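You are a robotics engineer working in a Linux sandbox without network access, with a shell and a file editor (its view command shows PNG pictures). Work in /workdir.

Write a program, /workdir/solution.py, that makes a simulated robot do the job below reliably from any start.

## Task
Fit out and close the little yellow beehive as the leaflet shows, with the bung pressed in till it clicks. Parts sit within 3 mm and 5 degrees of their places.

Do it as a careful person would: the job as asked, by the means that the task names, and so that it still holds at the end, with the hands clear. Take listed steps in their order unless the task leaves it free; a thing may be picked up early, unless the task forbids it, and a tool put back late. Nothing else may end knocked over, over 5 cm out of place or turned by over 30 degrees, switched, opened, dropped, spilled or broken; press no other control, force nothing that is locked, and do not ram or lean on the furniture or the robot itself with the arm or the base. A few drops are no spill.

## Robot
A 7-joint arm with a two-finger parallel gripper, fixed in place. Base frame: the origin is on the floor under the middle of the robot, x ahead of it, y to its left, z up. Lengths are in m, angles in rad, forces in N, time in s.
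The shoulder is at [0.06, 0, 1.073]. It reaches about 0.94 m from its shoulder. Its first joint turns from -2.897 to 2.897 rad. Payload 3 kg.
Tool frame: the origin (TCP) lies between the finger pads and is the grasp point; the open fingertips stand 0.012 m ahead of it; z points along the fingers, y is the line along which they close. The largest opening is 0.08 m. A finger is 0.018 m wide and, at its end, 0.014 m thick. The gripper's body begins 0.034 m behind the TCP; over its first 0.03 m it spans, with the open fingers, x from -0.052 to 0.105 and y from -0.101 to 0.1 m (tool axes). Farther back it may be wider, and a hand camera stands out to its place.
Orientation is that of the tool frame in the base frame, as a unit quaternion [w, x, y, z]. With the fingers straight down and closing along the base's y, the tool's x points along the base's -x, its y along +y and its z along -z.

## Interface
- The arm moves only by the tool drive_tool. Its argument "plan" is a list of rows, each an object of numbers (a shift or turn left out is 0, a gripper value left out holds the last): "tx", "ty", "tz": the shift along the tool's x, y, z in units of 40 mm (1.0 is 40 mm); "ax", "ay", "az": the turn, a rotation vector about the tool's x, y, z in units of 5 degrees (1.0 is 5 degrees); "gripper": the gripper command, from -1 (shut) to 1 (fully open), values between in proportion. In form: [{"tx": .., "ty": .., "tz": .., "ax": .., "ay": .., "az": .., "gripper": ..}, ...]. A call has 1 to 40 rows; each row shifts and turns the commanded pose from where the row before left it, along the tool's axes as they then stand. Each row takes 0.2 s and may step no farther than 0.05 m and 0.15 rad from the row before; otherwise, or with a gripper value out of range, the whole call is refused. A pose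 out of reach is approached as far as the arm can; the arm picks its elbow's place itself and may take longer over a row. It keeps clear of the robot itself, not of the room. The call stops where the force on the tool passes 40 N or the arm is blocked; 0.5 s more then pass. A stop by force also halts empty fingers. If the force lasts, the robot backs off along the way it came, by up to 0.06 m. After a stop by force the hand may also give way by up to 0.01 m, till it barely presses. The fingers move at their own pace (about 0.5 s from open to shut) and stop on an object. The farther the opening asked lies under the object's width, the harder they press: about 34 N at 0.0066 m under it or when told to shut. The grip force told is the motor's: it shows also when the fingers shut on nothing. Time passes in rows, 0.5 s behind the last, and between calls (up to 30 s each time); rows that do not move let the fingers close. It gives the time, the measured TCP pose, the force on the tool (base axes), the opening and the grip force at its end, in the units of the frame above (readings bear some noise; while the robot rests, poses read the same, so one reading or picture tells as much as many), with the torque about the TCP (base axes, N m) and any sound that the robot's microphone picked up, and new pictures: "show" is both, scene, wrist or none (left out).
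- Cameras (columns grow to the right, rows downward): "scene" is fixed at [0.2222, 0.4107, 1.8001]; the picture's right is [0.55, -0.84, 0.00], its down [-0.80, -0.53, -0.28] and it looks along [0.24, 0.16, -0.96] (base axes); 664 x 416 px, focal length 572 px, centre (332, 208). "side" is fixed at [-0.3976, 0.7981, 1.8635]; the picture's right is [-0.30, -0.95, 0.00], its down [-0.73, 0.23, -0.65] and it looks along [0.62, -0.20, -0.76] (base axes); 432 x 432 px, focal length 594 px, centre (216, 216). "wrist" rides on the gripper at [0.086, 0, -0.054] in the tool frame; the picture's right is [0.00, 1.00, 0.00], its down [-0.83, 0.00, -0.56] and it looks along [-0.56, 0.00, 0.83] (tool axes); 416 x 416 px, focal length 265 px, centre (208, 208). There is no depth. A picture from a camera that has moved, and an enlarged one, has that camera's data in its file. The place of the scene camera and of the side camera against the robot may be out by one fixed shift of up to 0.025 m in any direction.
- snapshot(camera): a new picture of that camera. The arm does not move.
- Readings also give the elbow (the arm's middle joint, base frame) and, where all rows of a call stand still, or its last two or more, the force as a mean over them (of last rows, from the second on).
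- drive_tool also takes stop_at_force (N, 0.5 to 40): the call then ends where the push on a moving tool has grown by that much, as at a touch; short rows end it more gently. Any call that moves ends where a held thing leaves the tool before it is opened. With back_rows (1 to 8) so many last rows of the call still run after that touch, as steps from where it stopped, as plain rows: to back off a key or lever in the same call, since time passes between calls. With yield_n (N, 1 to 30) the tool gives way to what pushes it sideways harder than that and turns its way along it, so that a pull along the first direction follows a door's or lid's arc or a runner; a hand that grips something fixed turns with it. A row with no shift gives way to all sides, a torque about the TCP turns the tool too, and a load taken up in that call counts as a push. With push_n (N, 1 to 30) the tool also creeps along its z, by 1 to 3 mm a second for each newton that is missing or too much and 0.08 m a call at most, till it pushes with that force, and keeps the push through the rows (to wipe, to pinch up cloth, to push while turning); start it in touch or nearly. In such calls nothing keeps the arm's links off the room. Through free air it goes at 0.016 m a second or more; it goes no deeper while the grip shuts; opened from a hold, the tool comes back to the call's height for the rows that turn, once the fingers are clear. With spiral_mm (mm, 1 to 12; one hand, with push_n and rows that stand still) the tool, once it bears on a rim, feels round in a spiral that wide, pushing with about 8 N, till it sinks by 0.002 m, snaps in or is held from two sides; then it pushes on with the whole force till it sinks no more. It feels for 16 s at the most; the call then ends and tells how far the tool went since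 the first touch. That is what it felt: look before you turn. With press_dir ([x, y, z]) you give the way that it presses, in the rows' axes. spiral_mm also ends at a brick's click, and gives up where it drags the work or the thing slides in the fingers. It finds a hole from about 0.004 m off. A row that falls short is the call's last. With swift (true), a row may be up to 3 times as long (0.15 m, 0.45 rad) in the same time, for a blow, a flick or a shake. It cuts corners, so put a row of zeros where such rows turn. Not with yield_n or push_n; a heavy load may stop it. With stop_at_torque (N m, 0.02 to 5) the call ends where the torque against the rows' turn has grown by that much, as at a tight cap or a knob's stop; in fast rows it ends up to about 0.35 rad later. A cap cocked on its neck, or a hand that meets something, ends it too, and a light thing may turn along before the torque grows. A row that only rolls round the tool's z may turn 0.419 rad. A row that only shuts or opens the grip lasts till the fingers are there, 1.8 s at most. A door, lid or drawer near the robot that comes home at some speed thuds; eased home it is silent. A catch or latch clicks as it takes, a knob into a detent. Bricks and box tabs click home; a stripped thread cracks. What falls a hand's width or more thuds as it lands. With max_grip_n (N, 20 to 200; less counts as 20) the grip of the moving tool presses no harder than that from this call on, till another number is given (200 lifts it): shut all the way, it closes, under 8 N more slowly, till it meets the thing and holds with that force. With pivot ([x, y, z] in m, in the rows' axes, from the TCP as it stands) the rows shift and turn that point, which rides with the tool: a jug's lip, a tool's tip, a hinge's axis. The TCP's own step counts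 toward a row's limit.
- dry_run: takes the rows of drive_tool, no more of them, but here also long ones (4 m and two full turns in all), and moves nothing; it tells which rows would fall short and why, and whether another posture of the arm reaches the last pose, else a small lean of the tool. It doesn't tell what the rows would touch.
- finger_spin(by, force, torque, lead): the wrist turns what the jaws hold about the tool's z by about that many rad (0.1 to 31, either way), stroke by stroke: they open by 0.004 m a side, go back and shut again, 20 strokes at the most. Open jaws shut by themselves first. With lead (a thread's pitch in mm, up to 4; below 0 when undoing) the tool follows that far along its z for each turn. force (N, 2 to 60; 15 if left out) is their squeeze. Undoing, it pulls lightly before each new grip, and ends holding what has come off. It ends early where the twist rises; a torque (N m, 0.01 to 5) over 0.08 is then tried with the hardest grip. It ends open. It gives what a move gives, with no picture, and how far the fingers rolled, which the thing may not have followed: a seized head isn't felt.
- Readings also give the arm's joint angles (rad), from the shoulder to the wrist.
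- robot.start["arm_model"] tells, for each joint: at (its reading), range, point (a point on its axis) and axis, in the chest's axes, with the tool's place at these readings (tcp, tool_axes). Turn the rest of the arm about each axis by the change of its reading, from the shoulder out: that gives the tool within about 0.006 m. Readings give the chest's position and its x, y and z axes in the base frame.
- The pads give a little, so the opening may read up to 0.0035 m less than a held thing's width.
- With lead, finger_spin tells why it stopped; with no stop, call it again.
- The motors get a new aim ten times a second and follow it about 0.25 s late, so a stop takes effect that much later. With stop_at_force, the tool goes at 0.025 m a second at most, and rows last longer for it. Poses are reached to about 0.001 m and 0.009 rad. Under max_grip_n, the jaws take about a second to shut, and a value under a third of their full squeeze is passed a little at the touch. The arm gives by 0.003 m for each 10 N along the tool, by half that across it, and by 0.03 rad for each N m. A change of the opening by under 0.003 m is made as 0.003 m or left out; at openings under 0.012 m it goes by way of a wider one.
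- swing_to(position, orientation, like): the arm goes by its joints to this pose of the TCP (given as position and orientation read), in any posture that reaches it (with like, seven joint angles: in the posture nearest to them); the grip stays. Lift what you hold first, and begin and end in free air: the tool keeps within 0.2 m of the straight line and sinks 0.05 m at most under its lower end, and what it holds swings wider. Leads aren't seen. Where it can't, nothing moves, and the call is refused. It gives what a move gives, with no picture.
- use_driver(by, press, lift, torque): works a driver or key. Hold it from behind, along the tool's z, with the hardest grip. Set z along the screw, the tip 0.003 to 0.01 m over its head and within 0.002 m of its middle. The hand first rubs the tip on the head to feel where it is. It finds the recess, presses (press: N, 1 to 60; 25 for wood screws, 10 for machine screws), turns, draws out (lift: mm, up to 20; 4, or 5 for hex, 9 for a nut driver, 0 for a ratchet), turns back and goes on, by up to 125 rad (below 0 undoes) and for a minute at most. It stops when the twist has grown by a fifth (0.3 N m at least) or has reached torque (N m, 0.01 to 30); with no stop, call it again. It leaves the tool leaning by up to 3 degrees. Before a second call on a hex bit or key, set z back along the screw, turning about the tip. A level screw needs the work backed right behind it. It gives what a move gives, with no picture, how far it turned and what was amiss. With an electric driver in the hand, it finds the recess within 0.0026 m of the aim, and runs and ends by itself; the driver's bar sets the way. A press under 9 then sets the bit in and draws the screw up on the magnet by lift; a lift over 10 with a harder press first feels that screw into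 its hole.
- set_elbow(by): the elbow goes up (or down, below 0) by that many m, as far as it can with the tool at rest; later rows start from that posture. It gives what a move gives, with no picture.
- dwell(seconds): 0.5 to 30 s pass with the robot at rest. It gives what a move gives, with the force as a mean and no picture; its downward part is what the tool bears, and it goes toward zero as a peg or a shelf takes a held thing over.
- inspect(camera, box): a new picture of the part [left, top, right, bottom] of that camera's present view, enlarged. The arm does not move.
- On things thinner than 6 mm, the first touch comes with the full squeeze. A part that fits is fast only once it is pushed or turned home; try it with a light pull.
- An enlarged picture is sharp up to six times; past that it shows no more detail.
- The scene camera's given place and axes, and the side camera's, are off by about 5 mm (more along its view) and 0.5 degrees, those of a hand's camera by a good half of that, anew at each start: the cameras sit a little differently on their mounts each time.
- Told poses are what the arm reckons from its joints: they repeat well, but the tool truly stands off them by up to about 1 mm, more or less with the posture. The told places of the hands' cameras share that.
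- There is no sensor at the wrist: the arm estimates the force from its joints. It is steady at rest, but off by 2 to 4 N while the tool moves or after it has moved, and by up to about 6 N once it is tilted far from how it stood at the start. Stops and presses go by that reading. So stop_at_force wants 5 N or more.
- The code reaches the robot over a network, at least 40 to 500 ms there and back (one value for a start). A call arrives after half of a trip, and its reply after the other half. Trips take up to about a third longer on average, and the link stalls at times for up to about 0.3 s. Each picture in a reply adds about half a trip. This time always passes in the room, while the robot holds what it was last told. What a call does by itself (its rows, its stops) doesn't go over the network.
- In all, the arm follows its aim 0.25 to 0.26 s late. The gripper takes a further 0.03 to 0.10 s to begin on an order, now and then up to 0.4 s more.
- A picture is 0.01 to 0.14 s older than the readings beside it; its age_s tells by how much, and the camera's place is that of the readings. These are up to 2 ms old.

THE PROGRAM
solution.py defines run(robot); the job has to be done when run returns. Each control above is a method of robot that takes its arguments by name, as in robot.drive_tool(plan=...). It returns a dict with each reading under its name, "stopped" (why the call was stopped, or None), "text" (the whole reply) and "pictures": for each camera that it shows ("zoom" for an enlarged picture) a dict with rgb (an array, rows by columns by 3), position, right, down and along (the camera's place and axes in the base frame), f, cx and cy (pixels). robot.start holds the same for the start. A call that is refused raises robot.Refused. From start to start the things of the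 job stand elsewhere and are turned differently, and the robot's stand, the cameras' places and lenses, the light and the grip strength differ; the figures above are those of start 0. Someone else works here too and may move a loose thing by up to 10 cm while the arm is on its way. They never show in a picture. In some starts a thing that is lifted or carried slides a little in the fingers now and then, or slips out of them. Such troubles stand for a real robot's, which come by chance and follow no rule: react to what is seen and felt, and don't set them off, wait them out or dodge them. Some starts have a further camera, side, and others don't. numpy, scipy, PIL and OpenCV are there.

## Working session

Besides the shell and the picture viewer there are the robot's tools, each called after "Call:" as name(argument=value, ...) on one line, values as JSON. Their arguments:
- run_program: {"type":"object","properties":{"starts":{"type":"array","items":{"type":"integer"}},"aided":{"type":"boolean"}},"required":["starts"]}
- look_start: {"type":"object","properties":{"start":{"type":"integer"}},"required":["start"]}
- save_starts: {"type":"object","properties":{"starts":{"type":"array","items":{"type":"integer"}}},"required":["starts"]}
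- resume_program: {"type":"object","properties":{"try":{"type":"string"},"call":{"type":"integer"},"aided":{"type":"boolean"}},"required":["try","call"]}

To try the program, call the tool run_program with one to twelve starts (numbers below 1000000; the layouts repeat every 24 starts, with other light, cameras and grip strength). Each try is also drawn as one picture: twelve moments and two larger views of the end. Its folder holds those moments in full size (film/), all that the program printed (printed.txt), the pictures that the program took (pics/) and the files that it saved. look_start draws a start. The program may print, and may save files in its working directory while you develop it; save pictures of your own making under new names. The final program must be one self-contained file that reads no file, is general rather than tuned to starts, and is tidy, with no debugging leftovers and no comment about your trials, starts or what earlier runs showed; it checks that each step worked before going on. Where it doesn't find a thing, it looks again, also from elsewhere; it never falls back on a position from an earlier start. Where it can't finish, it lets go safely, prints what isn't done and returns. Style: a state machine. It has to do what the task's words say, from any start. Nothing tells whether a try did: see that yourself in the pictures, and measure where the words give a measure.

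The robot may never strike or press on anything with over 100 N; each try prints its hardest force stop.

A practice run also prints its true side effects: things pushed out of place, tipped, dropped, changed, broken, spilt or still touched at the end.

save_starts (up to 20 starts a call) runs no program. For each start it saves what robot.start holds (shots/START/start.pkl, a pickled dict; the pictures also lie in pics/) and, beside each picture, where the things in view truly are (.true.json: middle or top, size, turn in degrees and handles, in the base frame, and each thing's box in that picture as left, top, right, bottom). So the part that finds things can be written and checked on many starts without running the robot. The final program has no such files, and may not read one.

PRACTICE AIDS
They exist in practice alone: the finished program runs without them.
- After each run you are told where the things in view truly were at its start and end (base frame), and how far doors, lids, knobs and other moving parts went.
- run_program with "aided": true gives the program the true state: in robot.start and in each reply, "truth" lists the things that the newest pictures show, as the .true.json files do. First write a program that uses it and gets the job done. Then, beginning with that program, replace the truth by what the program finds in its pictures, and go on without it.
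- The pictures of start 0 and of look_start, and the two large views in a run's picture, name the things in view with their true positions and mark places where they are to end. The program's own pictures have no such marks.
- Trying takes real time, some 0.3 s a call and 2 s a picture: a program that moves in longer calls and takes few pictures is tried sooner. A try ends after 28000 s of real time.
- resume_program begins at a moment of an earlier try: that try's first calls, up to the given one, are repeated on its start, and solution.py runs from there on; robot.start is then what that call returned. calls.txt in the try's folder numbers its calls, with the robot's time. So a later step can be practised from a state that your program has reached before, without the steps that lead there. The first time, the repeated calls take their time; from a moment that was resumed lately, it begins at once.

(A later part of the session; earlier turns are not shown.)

```bash
cd /workdir; wc -l src/*; cat src/50_bench.py
```

```text
    16 src/00_header.py
   163 src/10_geometry.py
   148 src/20_shapes.py
   334 src/30_vision.py
   254 src/35_lost.py
   258 src/40_arm.py
   231 src/50_bench.py
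   312 src/60_steps.py
   552 src/70_machine.py
  2268 total
# ----------------------------------------------------------------------------
# The bench: where the things are, and which poses of the arm keep clear of them
# ----------------------------------------------------------------------------

HEADROOM = 0.15     # the empty fingers travel at least this high over the table
LIFT = 0.11         # the hand has to be able to rise this far from where it takes or leaves a part


@dataclass(eq=False)
class Thing:
    name: str
    shape: Shape
    holder: "Thing" = None      # what it stands on or hangs in
    place: np.ndarray = None    # its pose there; None if that isn't known, or if the hand has it

    @property
    def pose(self):
        ground = self.holder.pose if self.holder else np.eye(4)
        return None if ground is None or self.place is None else ground @ self.place

    @pose.setter
    def pose(self, T):
        self.place = inverse(self.holder.pose) @ T if self.holder else T

    @property
    def root(self):
        """The thing on the table that carries it, or itself."""
        return self.holder.root if self.holder and self.holder.holder else self


class Bench:
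    def __init__(self, arm):
        self.arm = arm
        self.table = table = Thing("table", TABLE)  # its origin is where the hive first stood
        self.extent = None                          # the outline of the table's part that the kit took up
        self.hive = Thing("hive body", HIVE, table)
        self.leaflet = Thing("leaflet", LEAFLET, table)
        self.rack = Thing("frame holder", rack_shape(RACK_X), table)
        self.stand = Thing("excluder holder", FULL_STAND, table)
        self.excluder = Thing("queen excluder", EXCLUDER, self.stand, shift(z=5 * MM))
        self.frames = [Thing(f"comb frame {k}", FRAME, self.rack, shift(x * MM, 0, 15 * MM))
                       for k, x in enumerate(RACK_X, 1)]
        self.feeder = Thing("feeder", FEEDER, table)
        self.block = Thing("entrance block", BLOCK, table)
        self.board = Thing("crown board", BOARD, table)
        self.bung = Thing("bung", BUNG, table)
        self.roof = Thing("roof", ROOF, table)
        self.holders = [self.rack, self.stand]
        self.loose = [self.rack, self.roof, self.board, self.stand, self.feeder, self.block, self.bung]
        self.things = [self.hive, self.leaflet, self.excluder, *self.frames, *self.loose]

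    @property
    def floor(self):
        return self.table.pose[2, 3]

    def around(self, thing=None, exact=False, apart=False):
        """(pose, boxes) of all other known things; with `apart`, of none that the thing carries."""
        apart = apart or thing in self.holders      # these holders' shapes have what they hold
        notched = [self.hive] + [self.rack] * (thing is None) if exact else []
        return [(other.pose, other.shape.boxes if other in notched else other.shape.hull)
                for other in self.things
                if other.pose is not None and other is not thing and not (apart and other.root is thing)]

    def topmost(self, thing):
        """What tells best, seen from above, where this thing is."""
        return next((cover for cover in (self.board, self.rack) if cover.holder is thing), thing)

    def lodge(self, part, holder, place):
        """Note that a part has come to rest somewhere or, with no place, has left."""
        part.holder, part.place = holder, place
        self.rack.shape = rack_shape([x for frame, x in zip(self.frames, RACK_X) if frame.holder is self.rack])
        self.stand.shape = FULL_STAND if self.excluder.holder is self.stand else EMPTY_STAND

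    def note_extent(self):
        corners = np.vstack([thing.shape.corners(thing.place) for thing in [self.hive, *self.loose]
                             if thing.place is not None])
        self.extent = ConvexHull(corners[:, :2]).equations

    def on_table(self, points, margin):
        """Whether all the points lie this far within the outline in which the table is known to be."""
        return (apply(inverse(self.table.pose), points)[:, :2] @ self.extent[:, :2].T + self.extent[:, 2]).max() < -margin

    # Finding

    def find(self, thing, views, middle, radius, hidden_by=()):
        """Look for an upright thing within `radius` of `middle`; what it rests on is taken to have moved with it.

        A thing seen for the first time has its x pointing away from the hive, which puts the nearest frame first.
        """
        shape, was, root = thing.shape, thing.pose, thing.root
        others = [*self.around(root, apart=True), *hidden_by]
        spans = spans_for(shape, (18, 18, 0, 0, 0, 45) if shape is FEEDER else (10, 10, 0, 0, 0, 10))
        best, best_pose = (0.35 if shape is FEEDER else 0.56), None
        for view in views:
            for guess, score in spot(shape, view, self.floor if root is thing else was[2, 3], middle, radius, others, 3):
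                if score > best:
                    outward = turn(z=np.arctan2(*(guess - self.table.pose)[1::-1, 3]))
                    guess = nearest_turn([guess, guess @ turn(z=np.pi)], outward if was is None else was)
                    T, backing = track(shape, guess, [view], spans, others=others)
                    if score * backing > best and Obstacles(others).clearance(T, shape.hull) > -6 * MM:
                        best, best_pose = score * backing, T
        dbg('find', thing.name, best_pose is not None, best)
        if best_pose is not None:
            root.pose = best_pose if was is None else nearest_turn(shape.alike(best_pose), was) @ inverse(was) @ root.pose
        return best_pose is not None

    def follow(self, thing, view, ranges=(10, 10, 0, 0, 0, 5), spread=ON_TABLE, axes=None, hidden_by=(), step=2 * MM):
        """Measure a thing's pose near where it was last seen; False if it isn't there.

        What it rests on is taken to have moved with it, unless that is one of the holders.
        """
        others = [*self.around(thing, exact=True), *hidden_by]
        T, backing = track(thing.shape, thing.pose, [view], spans_for(thing.shape, ranges, step), spread, axes, others)
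        dbg('follow', thing.name, backing, np.round(offset(T, thing.pose) / MM_DEG, 1), 'seen', Outline(thing.shape, T, view, others).share_seen)
        if backing > 0.55:
            moved = thing if thing.holder in self.holders else thing.root
            moved.pose = T @ inverse(thing.pose) @ moved.pose
        return backing > 0.55

    def adjust(self, thing, view, hidden_by):
        """Better the pose of a thing whose top is covered, by whatever edges of it the view shows."""
        others = [*self.around(thing, exact=True), *hidden_by]
        if len(Outline(thing.shape, thing.pose, view, others).points) > 60:
            T = fit(thing.shape, thing.pose, [view], BENEATH, 4 * MM, others=others)
            dbg('adjust', thing.name, support_aloft(thing.shape, T, [view], others, 0.6 * MM), np.round(offset(T, thing.pose) / MM_DEG, 1))
            if support_aloft(thing.shape, T, [view], others, 0.6 * MM) > 0.7:
                thing.root.pose = T @ inverse(thing.pose) @ thing.root.pose

    def review(self, view, point):
        """Note any of the things round a point that the view shows in another place; True if there is one."""
        moved = False
        for root in [self.hive, *self.loose]:
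            thing = self.topmost(root)
            was = thing.pose
            if was is None or root.holder is not self.table or lean_of(was) > 5 * DEG:
                continue
            if np.linalg.norm((was[:3, 3] - point)[:2]) < 0.3:
                others = self.around(root, apart=True)
                T = fit(thing.shape, was, [view], ON_TABLE, 4 * MM, others=others)
                if support(thing.shape, T, [view], others) < 0.45 and self.find(thing, [view], was[:3, 3], 0.13):
                    moved |= strayed(thing.shape, was, thing.pose) > 5 * MM
                    dbg('REVIEW', thing.name, strayed(thing.shape, was, thing.pose))
        return moved

    # Keeping clear

    def solids(self, thing=None, exact=False):
        return self.around(thing, exact) + [(self.table.pose, TABLE.hull)]

    def obstacles(self, thing=None):
        return Obstacles(self.solids(thing))

    def strain(self, tool, opening, obstacles, lift=0.0):
        """What speaks against a pose of the hand: 0 if nothing does, infinite if it can't be taken."""
        def costs():
            yield shortfall(-tool[2, 2], -0.1, 0.65)
            yield shortfall(obstacles.clearance(tool, HAND), 1.5 * MM, 12 * MM)
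            yield shortfall(obstacles.clearance(tool, fingers(opening)), 0.2 * MM, 3 * MM)
            stretch, fold, spin, bend = np.min([self.arm.reach.spare(raised(tool, z)) for z in {0, lift}], axis=0)
            yield shortfall(stretch, 0, 0.035) + shortfall(fold, 0, 0.07)
            yield shortfall(spin, 0.1, 0.5) + 2 * shortfall(bend, -0.32, 0.25)
            yield shortfall(obstacles.distance(self.arm.reach.core(tool)), 0.055, 0.11)

        total = 0.0
        for cost in costs():
            total += cost
            if np.isinf(total):
                break
        return total

    def travel(self, *stops, load=None):
        """Go up, across by way of the stops and down to the last of them.

        `load` is (pose in the tool's frame, boxes) of a held part, which goes slowly and no higher than it has to
        in order to clear everything even if it slides down in the fingers.
        """
        arm, obstacles = self.arm, self.obstacles()
        arm.unwind()
        bodies = [(np.eye(4), np.vstack([HAND, fingers(arm.width)]), 0)] + ([(*load, 9 * MM)] if load else [])
        margin, step = (12 * MM, 9 * MM) if load else (20 * MM, 25 * MM)
        level = min(arm.aim[2, 3], stops[-1][2, 3]) if load else self.floor + HEADROOM + FINGER_TIP
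        way = [raised(arm.aim, level - arm.aim[2, 3])]
        for stop in stops:
            way += arm.reach.crossing(way[-1], raised(stop, level - stop[2, 3]), step)

        def least_rise(tool):
            for rise in np.arange(0, 0.3, 6 * MM):
                there = arm.reach.drawn_in(raised(tool, rise), 0)
                if (all(obstacles.clearance(raised(there @ T, -sag), boxes) > margin for T, boxes, sag in bodies)
                        and obstacles.distance(arm.reach.core(there)) > 0.07):
                    return rise
            return rise

        rises = ndimage.maximum_filter1d([least_rise(tool) for tool in way], 3)
        rises[[0, -1]] = np.maximum(rises[[0, -1]], [arm.aim[2, 3] - level, stops[-1][2, 3] - level])
        rises = np.minimum(np.maximum.accumulate(rises), np.maximum.accumulate(rises[::-1])[::-1])
        rows = np.arange(len(way))
        rises = (rises - step * np.abs(rows[:, None] - rows)).max(1)
        way = [arm.reach.drawn_in(raised(tool, rise), 0) for tool, rise in zip(way, rises)]
        dbg('travel', len(way), np.round((level + rises[[0, len(way) // 2, -1]] - self.floor) / MM))
        arm.move(way[0], step)
        arm.fly(way[1:])
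        arm.lift_elbow()
        arm.move(stops[-1], step)

    def viewpoints(self, shape, T, others, far):
        """Poses of the tool from which a shape at T is seen well, the best first and each from another side."""
        arm, obstacles, options = self.arm, self.obstacles(), []
        for swing in np.arange(-180, 180, 30) * DEG:
            poses = []
            for tilt in np.array([-10, 5, 20]) * DEG:
                tool = arm.view_pose(apply(T, shape.middle), yaw_of(arm.aim) + swing, tilt, far)
                tool = arm.reach.drawn_in(raised(tool, max(self.floor + HEADROOM + 0.02 - tool[2, 3], 0)))
                arm.lens.camera = arm.camera_at(tool)
                outline = Outline(shape, T, arm.lens, [*others, (tool, fingers(WIDE_OPEN))])
                spin = abs(arm.reach.posture(tool)[2] - arm.reach.posture(arm.aim)[2])
                poses.append((0.1 * (spin + self.strain(tool, WIDE_OPEN, obstacles))
                              - outline.share_seen - 2 * outline.telling(), tool))
            options.append(min(poses, key=lambda option: option[0]))
        chosen = []
        for cost, tool in sorted(options, key=lambda option: option[0]):
            if np.isfinite(cost) and all(abs(wrap(yaw_of(tool) - yaw_of(other))) > 80 * DEG for other in chosen):
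                chosen.append(tool)
        return chosen


def shortfall(value, least, ample):
    """A cost that grows from 0 at an ample value to 3 at the least one, and is infinite below that."""
    return 3 * max((ample - value) / (ample - least), 0) ** 2 if value >= least else np.inf
```

```bash
cd /workdir; cat src/70_machine.py
```

```text
# ----------------------------------------------------------------------------
# The state machine
# ----------------------------------------------------------------------------

class State(Enum):
    """Each state's value names the method that runs it and returns the next state."""
    FIND_HIVE = "find_hive"
    CALIBRATE = "calibrate"
    SURVEY = "survey"
    GLANCE = "glance"
    CHOOSE = "choose"
    MAKE_ROOM = "make_room"
    LOCATE = "locate"
    GRASP = "grasp"
    CARRY = "carry"
    INSERT = "insert"
    PRESS = "press"
    RELEASE = "release"
    CHECK = "check"
    SLIPPED = "slipped"
    SEARCH = "search"
    RECOVER = "recover"
    SWEEP = "sweep"
    BACK_OFF = "back_off"
    PUT_BACK = "put_back"
    GIVE_UP = "give_up"
    FINISH = "finish"
    END = None


TABLE_HEIGHTS = np.arange(0.6, 0.91, 0.05)
BEARINGS = np.array([0, -35, 35, -70, 70]) * DEG      # bearings, from the first one, from which to look for the hive
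OVERVIEWS = [(0, 0), (0.28, 0), (-0.29, 0), (0.36, 0.14), (0.36, -0.14), (-0.36, 0.14), (-0.36, -0.14), (0, -0.16)]
IN_HOLDER = MM_DEG * [0.7, 0.7, 0.3, 0.2, 1, 0.4]
ON_SEAT = MM_DEG * [1.5, 1.5, 0.3, 0.3, 0.5, 1.5]
OFF_SEAT = MM_DEG * [2, 2, 2, 2, 2, 2]
NUDGES = [(0, 0), (0, 0), (0.9, 0), (-0.9, 0), (0, 0.9), (0, -0.9)]     # mm, for one try after another
MOST_VISITS = 14    # to one state during one of the leaflet's steps


class Job:
    def __init__(self, robot):
        self.robot = robot
        self.arm = Arm(robot)
        self.home = self.arm.aim
        self.bench = Bench(self.arm)
        self.todo = leaflet_steps(self.bench)
        self.planner = Planner(self.bench, self.todo)
        self.plan = None
        self.glances = []           # (tool pose, view) from before the part was taken
        self.former = None          # the part's pose in those views
        self.origin = None          # the step that would put it back where it was taken
        self.held = None            # its pose in the tool's frame
        self.last_seen = None       # its pose when it left the fingers
        self.misses = 0             # how often it has failed to go home since it was taken
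        self.clicked = False        # whether the bung has been heard to click since it was taken
        self.halted = None          # the state in which a move was last blocked
        self.visits = Counter()     # how often each state has run for the present step

    def run(self):
        state = State.FIND_HIVE
        while state is not State.END:
            self.visits[state] += 1
            if self.visits[state] > MOST_VISITS:
                state = State.END if state is State.GIVE_UP else State.GIVE_UP
                continue
            dbg('==', state.name, self.todo[0].part.name if self.todo else '')
            try:
                state = getattr(self, state.value)()
            except Slipped:
                dbg('SLIPPED', np.round(offset(self.arm.tool @ self.held, self.bench.hive.pose)[:3] / MM))
                self.let_go()
                state = State.SLIPPED
            except (Blocked, self.robot.Refused):
                dbg('BLOCKED')
                self.halted = self.halted if state is State.BACK_OFF else state
                state = State.BACK_OFF

    @property
    def part(self):
        return self.todo[0].part

    # Getting to know the bench

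    def find_hive(self):
        """Find the hive roughly in a wide view, then exactly from close by. Each new try is made from elsewhere."""
        arm, bench, tries = self.arm, self.bench, self.visits[State.FIND_HIVE] - 1
        if tries:
            bearing = arm.reach.bearing(self.home[:3, 3]) + BEARINGS[tries % len(BEARINGS)]
            lookout = hand_pose(apply(upright(arm.reach.shoulder, bearing), (0.42, 0, 0.16)), bearing, 45 * DEG)
            arm.rise(lookout[2, 3] - arm.aim[2, 3])
            arm.cross(lookout)
        rough, backing = max((spot_hive(view, TABLE_HEIGHTS, arm.reach.shoulder, 0.95)
                              for view in [arm.scene()] + ([arm.look()] if tries else [])), key=second)
        dbg('scene hive', backing)
        if backing > 0.4:
            top = apply(rough, (0, 0, HIVE.high[2]))
            arm.rise(rough[2, 3] + 0.36 - arm.aim[2, 3])
            arm.cross(arm.view_pose(top, arm.reach.bearing(top) + np.pi, 0, 0.31))
            T, backing = spot_hive(arm.look(), rough[2, 3] + np.arange(-0.04, 0.041, 0.02), top, 0.12)
            dbg('wrist hive', backing)
            if backing > 0.75:
                bench.table.pose, bench.hive.place = T, np.eye(4)
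                return State.CALIBRATE
        return State.FIND_HIVE

    def calibrate(self):
        """See the hive from four sides: that gives the table's height and the hand camera's true seat."""
        arm, bench = self.arm, self.bench
        T, sightings = bench.hive.pose, []
        top = apply(T, (0, 0, HIVE.high[2]))
        for swing, tilt in np.array([(80, 0), (180, -10), (270, 10), (0, 35)]) * DEG:
            arm.cross(arm.view_pose(top, arm.reach.bearing(top) + swing, tilt, 0.29))
            view = arm.look(HIVE.corners(T, 12 * MM))
            seen, backing = track(HIVE, T, [view], spans_for(HIVE, (16, 16, 9, 0, 0, 1)), ANYWHERE)
            dbg('calib', backing)
            if backing < 0.7:
                return State.FIND_HIVE
            sightings.append((view, fit(HIVE, seen, [view], ANYWHERE, 1.5 * MM)))
        T, arm.mount = calibrate(sightings)
        dbg('mount', np.round(offset(arm.mount, np.eye(4)) / MM_DEG, 2), 'hive', T[:3, 3], yaw_of(T) / DEG)
        bench.table.pose = upright(T[:3, 3], yaw_of(T))
        return State.SURVEY

    def overview(self, point):
        """A wide view of the table round a point, from above all that stands there."""
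        arm = self.arm
        bearing = arm.reach.bearing(point)
        tool = arm.view_pose(apply(upright(point, bearing), (0.04, 0, 0)), bearing, 22 * DEG, 0.46)
        arm.rise(tool[2, 3] - arm.aim[2, 3])
        arm.cross(tool)
        return arm.look()

    def survey(self):
        bench, views = self.bench, []
        for count, (x, y) in enumerate(OVERVIEWS, 1):
            views.append(self.overview(apply(bench.table.pose, (x, y, 0))))
            if count < 3:
                continue
            if bench.leaflet.pose is None:
                T = spot_leaflet(views, bench.table.pose)
                bench.leaflet.place = None if T is None else inverse(bench.table.pose) @ T
            for thing in bench.loose:
                if thing.pose is None:
                    bench.find(thing, views if count == 3 else views[-1:], bench.table.pose[:3, 3], 0.6)
            if all(thing.pose is not None for thing in bench.things):
                break
        bench.note_extent()
        for thing in bench.things: dbg('  at', thing.name, None if thing.pose is None else (np.round(thing.pose[:3, 3], 4), round(yaw_of(thing.pose) / DEG, 1)))
        return State.GLANCE

    def glance(self):
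        """Look over both ends of the next part's way, for what has moved and for comparing should it get lost."""
        arm, bench, part = self.arm, self.bench, self.part
        if part.pose is None:
            return State.SWEEP
        way = (part.pose - bench.hive.pose)[:3, 3] * [1, 1, 0]
        way = way if np.linalg.norm(way) > 0.2 else 0.2 * unit(way + 0.01 * bench.hive.pose[:3, 0])
        arm.open(WIDE_OPEN)
        self.glances = []
        for point in bench.hive.pose[:3, 3] + np.outer((0, 1), way):
            view = self.overview(point)
            bench.review(view, point)
            self.glances.append((arm.aim, view))
        self.former = part.pose
        dbg('STATE', [(t.name, t.holder and t.holder.name, None if t.pose is None else np.round(t.pose[:3], 5).tolist()) for t in [bench.table, *bench.things]])
        return State.CHECK if self.todo[0].again and not self.visits[State.CHECK] else State.CHOOSE

    # Taking a part

    def choose(self):
        step = self.todo[0]
        self.plan = self.planner.plan(step)
        if self.plan: dbg('plan', self.plan.cost, np.round(self.plan.grip.tool[:3, 3] / MM, 1), 'tilt', round(np.arcsin(self.entry()[2, 0]) / DEG), 'entry', np.round(offset(self.plan.grip.entry, self.plan.grip.tool) / MM_DEG), 'drop', self.plan.drop, *(['STAGING', np.round(offset(self.plan.step.goal, self.bench.hive.pose) / MM_DEG), 'lean', lean_of(self.plan.step.goal @ self.plan.place) / DEG] if self.plan.step is not step else []))
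        return State.LOCATE if self.plan else State.MAKE_ROOM

    def make_room(self):
        """The fingers can't get at the part: push it out into the open, or else shift a neighbour first."""
        arm, step = self.arm, self.todo[0]
        shove = self.part.holder not in self.bench.holders and self.planner.shove(self.part)
        if shove:
            begin, end, pushed = shove
            dbg('SHOVE!', np.round(offset(begin, self.bench.hive.pose) / MM_DEG), np.round((end - begin)[:3, 3] / MM))
            arm.open(0)
            self.bench.travel(arm.reach.drawn_in(raised(backed(begin, 0.03), 0.03), 0))
            if arm.feel(backed(begin, 0.03), 5 * MM) and arm.settle(begin):
                arm.feel(end, 3 * MM, 9)
                arm.feel(between(arm.aim, begin, 0.1))
                self.part.pose = pushed
            arm.rise(LIFT, 0.012)
            return State.SEARCH
        aside = not step.aside and self.planner.clearing(step)
        if not aside:
            return State.GIVE_UP
        dbg('CLEARING!', aside.part.name, np.round(offset(aside.goal, aside.part.pose) / MM_DEG))
        if aside.part in self.bench.holders and strayed(aside.part.shape, aside.goal, aside.part.pose) > 0.038:
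            self.todo.insert(1, self.planner.set_down(aside.part, aside.part.pose))
        self.todo.insert(0, aside)
        self.origin = self.last_seen = None
        return State.GLANCE

    def entry(self):
        """The tool's pose for closing on the part."""
        return self.part.pose @ self.plan.pick @ self.plan.grip.entry

    def over_part(self, by):
        """The same with the fingertips drawn back to this far over the part."""
        entry = self.entry()
        top = self.part.shape.corners(self.part.pose)[:, 2].max()
        return self.arm.reach.drawn_in(backed(entry, min(top - lowest(entry, fingers(0)), 0.04) + by), 0)

    def sight_part(self):
        """Look at the part, and first at its holder if it has one; False if it isn't where it was."""
        bench, part = self.bench, self.part
        whole = part.holder if part.holder in bench.holders else part
        view = self.arm.look(whole.shape.corners(whole.pose, 12 * MM))
        if whole is part:
            return bench.follow(part, view, (10, 10, 0, 0, 0, 10))
        return (bench.follow(whole, view)
                and bench.follow(part, view, (2, 0, 0, 0, 4, 0), IN_HOLDER, part.pose @ shift(z=8 * MM), step=MM))

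    def locate(self):
        arm, bench, part = self.arm, self.bench, self.part
        was, over = part.pose, self.over_part(0.05)
        bench.travel(arm.reach.drawn_in(raised(over, max(bench.floor + 0.17 - over[2, 3], 0))))
        if bench.review(arm.look(), was[:3, 3]):
            return State.GLANCE
        arm.open(self.plan.grip.wide)
        if not self.sight_part():
            return State.SEARCH
        return State.GRASP if strayed(part.shape, was, part.pose) < 7 * MM else State.CHOOSE

    def grasp(self):
        arm, bench, plan, part = self.arm, self.bench, self.plan, self.part
        if not arm.feel(self.over_part(12 * MM), 5 * MM, 10):
            self.planner.setbacks.append(self.entry())
            return State.SEARCH
        if not self.sight_part():
            return State.SEARCH
        arm.move(self.over_part(12 * MM))
        arm.settle(self.entry())
        dbg('at grasp', np.round(offset(arm.tool, self.entry()) / MM_DEG, 2), arm.force)
        if arm.tool[2, 3] > self.entry()[2, 3] + 2 * MM:
            return self.missed_grasp()
        arm.shut()
        dbg('shut', arm.width / MM, np.round(offset(arm.tool, self.entry()) / MM_DEG, 2), arm.force)
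        if not plan.grip.holds(arm.width):
            arm.open(plan.grip.wide)
            return self.missed_grasp()
        self.held, arm.load, self.misses = inverse(plan.grip.tool), arm.width, 0
        self.clicked &= part is not bench.bung
        self.origin = replace(plan.step, base=part.holder, seat=part.place, halts=plan.step.halts[:1])
        bench.lodge(part, None, None)
        arm.rise(20 * MM, 5 * MM)
        return State.CARRY

    def missed_grasp(self):
        self.planner.setbacks.append(self.entry())
        self.arm.move(self.over_part(12 * MM), 5 * MM)
        return State.CHOOSE if self.visits[State.GRASP] % 3 else State.RECOVER

    # Seating it

    def over_seat(self, place):
        """The tool's pose that has the held part at this place (mm) from its seat."""
        step = self.plan.step
        return shift(*step.base.pose[:3, :3] @ place * MM) @ step.goal @ self.plan.place @ inverse(self.held)

    def from_seat(self):
        """Where (mm) the held part is, seen from its seat."""
        step = self.plan.step
        return (self.arm.tool @ self.held - step.goal @ self.plan.place)[:3, 3] @ step.base.pose[:3, :3] / MM

    def height(self):
        return self.from_seat()[2]

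    def carry(self):
        """Take the part to its first halt; a frame goes along the middle of the frame holder and of the hive."""
        arm, bench, step = self.arm, self.bench, self.plan.step
        there, stops = raised(self.over_seat(step.halts[0]), 8 * MM), []
        if (np.linalg.norm(self.from_seat()[:2]) < 8 and self.height() < step.halts[0][2]
                and angle_between(there, arm.aim) < 8 * DEG):
            return State.INSERT
        if self.part.shape is FRAME and {self.origin.base, step.base} == {bench.rack, bench.hive}:
            for holder, tool, other in ((self.origin.base, arm.aim, there), (step.base, there, arm.aim)):
                here, far = (offset(T, holder.pose)[0] for T in (tool, other))
                stops.append(shift(*holder.pose[:3, 0] * (np.sign(far) * holder.shape.high[0] - here)) @ tool)
        bench.travel(*stops, there, load=(self.held, self.part.shape.hull))
        return State.INSERT

    def sight_held(self):
        """Measure how the part sits in the fingers; gives the wide one of the views taken for that."""
        arm, shape = self.arm, self.part.shape
        corners = shape.corners(self.held, 5 * MM)
        near_end = apply(arm.tool, corners[corners[:, 0] > corners[:, 0].max() - 0.06])
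        views = [arm.look()] + ([arm.look(near_end)] if shape.radius < 0.1 else [])
        T, backing = track_held(shape, arm.tool @ self.held, views, arm.tool, self.bench.around(exact=True))
        dbg('HELD1' if strayed(shape, T, arm.tool @ self.held) > 2 * MM else 'held', backing, np.round(offset(inverse(arm.tool) @ T @ self.plan.grip.tool, np.eye(4)) / MM_DEG, 1))
        least = 3.5 * MM if shape is ROOF else 0    # the roof shows little more than its rounded handle
        if backing > 0.5 and np.linalg.norm(offset(T, arm.tool @ self.held)[:3]) > least:
            self.held = inverse(arm.tool) @ T
        return views[0]

    def sight_base(self, base, view):
        """Measure where a seat's base stands, if the view shows enough of it; False if it isn't there."""
        bench = self.bench
        hidden_by = [] if self.held is None else [(self.arm.tool @ self.held, self.part.shape.hull)]
        if base is bench.table:
            return True
        seen = Outline(base.shape, base.pose, view, [*bench.around(base), *hidden_by]).share_seen
        if seen > 0.13 and bench.follow(base, view, (8, 8, 0, 0, 0, 3), BENEATH, hidden_by=hidden_by):
            return True
        bench.adjust(base, view, hidden_by)
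        return seen < 0.4

    def line_up(self, halt):
        """Bring the part to this place before its seat, looking at both; False if that fails."""
        for _ in range(3):
            before = self.over_seat(halt)
            free = self.arm.feel(before, 4 * MM)
            if not self.sight_base(self.plan.step.base, self.sight_held()):
                return False
            if np.abs(offset(self.over_seat(halt), before) / MM_DEG).max() < 2.5:
                break
            self.arm.rise(self.over_seat(halt)[2, 3] - self.arm.aim[2, 3], 5 * MM)
        return free

    def lower(self, nudge):
        """Feel the part down onto its seat, or as far as the fingers can go; False if it hasn't got there."""
        arm, plan, step = self.arm, self.plan, self.plan.step
        sag = (arm.tool @ inverse(plan.grip.tool) - arm.tool @ self.held)[2, 3]
        last = (plan.drop - sag) / MM if plan.drop else -12
        free = all(arm.settle(self.over_seat((*nudge, max(mouth, last)))) for mouth in step.mouths)
        dbg('mouth', free, np.round(offset(arm.tool @ self.held, step.goal @ plan.place) / MM_DEG, 1))
        if free and last < step.mouths[-1]:
            free = arm.feel(raised(arm.aim, (last - self.height()) * MM))
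        dbg('down', free, np.round(offset(arm.tool @ self.held, step.goal @ plan.place) / MM_DEG, 1), arm.force)
        if plan.drop:
            return self.height() < last + 3
        if free or self.height() > step.slack:
            self.sight_held()
        return -8 < self.height() < step.slack

    def insert(self):
        """Try to seat the part. If the last try leaves it nearly home, it is let go there and looked at."""
        arm, step = self.arm, self.plan.step
        arm.heard = ""
        halts = [halt for halt in step.halts if halt[2] < self.height() + 10] or step.halts[-1:]
        if all(self.line_up(halt) for halt in halts):
            if self.lower(NUDGES[self.misses]) or self.misses == len(NUDGES) - 1 and -8 < self.height() < 24:
                return State.PRESS if self.part is self.bench.bung and step is self.todo[0] else State.RELEASE
        dbg('INSERT FAILED', self.height())
        return self.retry()

    def retry(self):
        """Draw the part back from its seat for another try."""
        height, halt = self.height(), min(halt[2] for halt in self.plan.step.halts)
        self.arm.rise(max(halt - height, 6) * MM, 5 * MM)
        self.misses += 1
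        return State.INSERT if self.misses < len(NUDGES) else State.PUT_BACK

    def press(self):
        arm = self.arm
        for force in (26, 37):
            if "snap" not in arm.heard:
                arm.feel(raised(arm.aim, -(self.height() + 14) * MM), MM, force)
                arm.note(self.robot.dwell(seconds=0.5))
                dbg('pressed', self.height(), arm.force, arm.heard)
        self.clicked = "snap" in arm.heard
        return State.RELEASE if self.clicked else self.retry()

    def let_go(self):
        self.last_seen, self.held = self.arm.tool @ self.held @ inverse(self.plan.pick), None

    def release(self):
        arm, plan, step = self.arm, self.plan, self.plan.step
        arm.open(max(plan.grip.loose, arm.width + 3.5 * MM))
        self.let_go()
        self.bench.lodge(step.part, step.base, step.seat)
        arm.rise(LIFT, 0.012)
        if step is self.todo[0]:
            return State.CHECK
        return State.RECOVER if lean_of(self.last_seen) > 7 * DEG else State.CHOOSE

    def close_views(self, T, base):
        """Views of the part, at about T, from one side after another; the base shows how they fit together."""
        arm, bench, shape = self.arm, self.bench, self.part.shape
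        points = np.vstack([shape.corners(T, 25 * MM)] + ([] if base is bench.table else [base.shape.corners(base.pose)]))
        for count, tool in enumerate(bench.viewpoints(shape, T, bench.around(self.part, True), 0.17 + shape.radius)[:3]):
            bench.travel(tool)
            view, was = arm.look(points), base.pose
            self.sight_base(base, view)
            if count and base is not bench.table:
                back = was @ inverse(base.pose)
                view.camera, base.root.pose = back @ view.camera, back @ base.root.pose
            yield view

    def seated(self, T):
        """Whether the part is on its seat if this is its pose. After each try to set it right, a little less is asked."""
        step, shape = self.todo[0], self.part.shape
        x, y, z, *angles = offset(nearest_turn(shape.alike(T), step.goal), step.goal) / MM_DEG
        if step.aside:
            return np.hypot(x, y) < 10 and abs(z) < 6 and np.linalg.norm(angles) < 10
        if shape is BUNG:
            angles[2] = 0 if self.clicked else np.inf
        limit = min(step.tolerance + 0.35 * max(self.visits[State.CHECK] - 1, 0), 2.7)
        level = np.hypot(*angles[:2]) < (1.5 if shape in (BOARD, ROOF) else 3.5)
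        return np.hypot(x, y) < limit and abs(z) < 2.4 and level and abs(angles[2]) < 3.5

    def next_step(self):
        self.todo.pop(0)
        self.glances, self.origin, self.last_seen = [], None, None
        self.visits.clear()
        return State.GLANCE if self.todo else State.FINISH

    def check(self):
        """Look at the part until the views together tell a pose on its seat from the best one off it."""
        step, part, views, sure = self.todo[0], self.part, [], False
        on_seat = rival = None
        for view in self.close_views(step.goal, step.base):
            views.append(view)
            others = self.bench.around(part, True, apart=True)
            on_seat = track(part.shape, step.goal, views, spans_for(part.shape, (3, 3, 0, 0, 0, 2), MM), ON_SEAT,
                            others=others, hints=on_seat[:1] if on_seat else ())
            rival = track(part.shape, raised(step.goal, 5 * MM), views, spans_for(part.shape, (6, 4, 4, 5, 0, 2)),
                          OFF_SEAT, others=others, hints=rival[:1] if rival else ())
            dbg('CHECK', part.name, on_seat[1], np.round(offset(on_seat[0], step.goal) / MM_DEG, 1), 'rival', rival[1], np.round(offset(rival[0], step.goal) / MM_DEG, 1))
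            T = (on_seat if on_seat[1] > rival[1] - 0.035 * len(views) else rival)[0]
            sure = support(part.shape, T, views, others, 1.2 * MM) > 0.95 - 0.15 * len(views)
            if sure and self.seated(T) and len(views) > bool(self.plan.drop):
                part.pose = T
                return self.next_step()
        dbg('OFFSEAT!')
        if sure and on_seat[1] > 0.75:
            part.pose = T
            return State.CHOOSE
        return State.RECOVER

    # Troubles

    def slipped(self):
        """A part that slips out just over the place where it came from has most likely dropped back."""
        self.arm.rise(0.06, 0.012)
        if strayed(self.part.shape, self.last_seen, self.origin.goal) < 0.03 and lean_of(self.origin.goal) < 5 * DEG:
            self.bench.lodge(self.part, self.origin.base, self.origin.seat)
            return State.CHOOSE
        return State.RECOVER

    def search(self):
        """Look for the part, or its holder, upright on the table round where it was last seen."""
        bench, part = self.bench, self.part
        thing = part.holder if part.holder in bench.holders else part
        was = thing.pose
        if thing.holder is bench.table and lean_of(was) < 5 * DEG:
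            if bench.find(thing, [self.overview(was[:3, 3])], was[:3, 3], 0.3):
                if strayed(thing.shape, was, thing.pose) > 4 * MM or self.visits[State.SEARCH] % 2:
                    return State.GLANCE if self.origin is None else State.CHOOSE
        return State.RECOVER

    def recover(self):
        """Find a part that has got away, in whatever posture, from what has changed since the glances."""
        arm, bench, step, part = self.arm, self.bench, self.todo[0], self.part
        expected = [T for T in (part.pose, self.last_seen, step.goal, self.former) if T is not None]
        bench.lodge(part, None, None)
        traces = []
        for tool, before in self.glances:
            arm.rise(tool[2, 3] - arm.aim[2, 3])
            arm.cross(tool)
            arm.open(WIDE_OPEN)
            traces.append(Traces(before, arm.look(), bench.solids(exact=True), (self.former, part.shape.hull)))
        hunt = Hunt(part.shape, traces, bench, expected, self.visits[State.RECOVER])
        dbg('HUNT', part.name, [np.round(T[:3], 5).tolist() for T in expected])
        for _ in range(3):
            guesses = hunt.guesses()
            middle = apply(guesses[0], part.shape.middle)
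            base = next((thing for thing in (bench.hive, bench.rack) if thing.pose is not None
                         and distance(middle[None], thing.pose, thing.shape.hull)[0] < 0.05), bench.table)
            T, backing = hunt.settle(guesses, list(self.close_views(guesses[0], bench.topmost(base))))
            dbg('FOUND!', backing, hunt.rate(T), np.round(offset(T, bench.hive.pose) / MM_DEG, 1), 'middle', apply(T, part.shape.middle), 'lean', lean_of(T) / DEG)
            if backing + 0.2 * max(hunt.rate(T) - 0.8, 0) > 0.6:
                return self.note_found(nearest_turn(part.shape.alike(T), self.former),
                                       bench.hive if base is bench.hive else bench.table)
            hunt.rule_out(middle)
        return State.SWEEP

    def note_found(self, T, base):
        step, part = self.todo[0], self.part
        if self.seated(T):
            self.bench.lodge(part, step.base, inverse(step.base.pose) @ T)
            return self.next_step()
        if self.origin and self.origin.base in self.bench.holders and strayed(part.shape, T, self.origin.goal) < 4 * MM:
            base, T = self.origin.base, self.origin.goal
        self.bench.lodge(part, base, inverse(base.pose) @ T)
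        return State.CHOOSE

    def sweep(self):
        """Look all over the bench for the part, or its holder, standing upright."""
        bench, part = self.bench, self.part
        thing = part.holder if part.holder in bench.holders else part
        if thing in bench.loose:
            bench.lodge(thing, bench.table, None)
            for x, y in OVERVIEWS:
                point = apply(bench.table.pose, (x, y, 0))
                if bench.find(thing, [self.overview(point)], point, 0.3):
                    return State.GLANCE
        return State.RECOVER if self.glances and self.visits[State.SWEEP] < 3 else State.GIVE_UP

    def back_off(self):
        """Get clear after a blocked move, and take up what was being done."""
        arm, bench = self.arm, self.bench
        arm.drive(divided(arm.aim, arm.reach.drawn_in(raised(arm.aim, 0.04), 0), 8 * MM, 0.1))
        arm.unwind()
        if bench.extent is None:
            return State.FIND_HIVE
        if self.held is not None:
            return State.CARRY if self.visits[State.BACK_OFF] % 2 else State.PUT_BACK
        if self.halted is State.RELEASE:
            return State.CHECK if self.plan.step is self.todo[0] else State.CHOOSE
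        if self.halted in (State.LOCATE, State.GRASP):
            self.planner.setbacks.append(self.entry())
            return State.CHOOSE
        return self.halted

    def put_back(self):
        """Return the part to where it came from, so as to have the hand and its camera free."""
        if self.plan.step is self.origin:
            return State.GIVE_UP
        self.planner.setbacks.append(self.origin.goal @ self.plan.pick @ self.plan.grip.entry)
        self.plan, self.misses = replace(self.plan, step=self.origin, place=self.plan.pick, drop=0.0), 0
        return State.CARRY

    # Ending

    def give_up(self):
        arm = self.arm
        if self.held is not None:
            arm.feel(raised(arm.aim, self.bench.floor - arm.aim[2, 3]), 4 * MM)
            arm.open(self.plan.grip.loose)
            self.let_go()
        print("Not done:", ", ".join(dict.fromkeys(step.part.name for step in self.todo)))
        return State.FINISH

    def finish(self):
        if self.bench.table.pose is not None:
            self.arm.rise(self.bench.floor + 0.3 - self.arm.aim[2, 3])
        return State.END


def run(robot):
    Job(robot).run()
```

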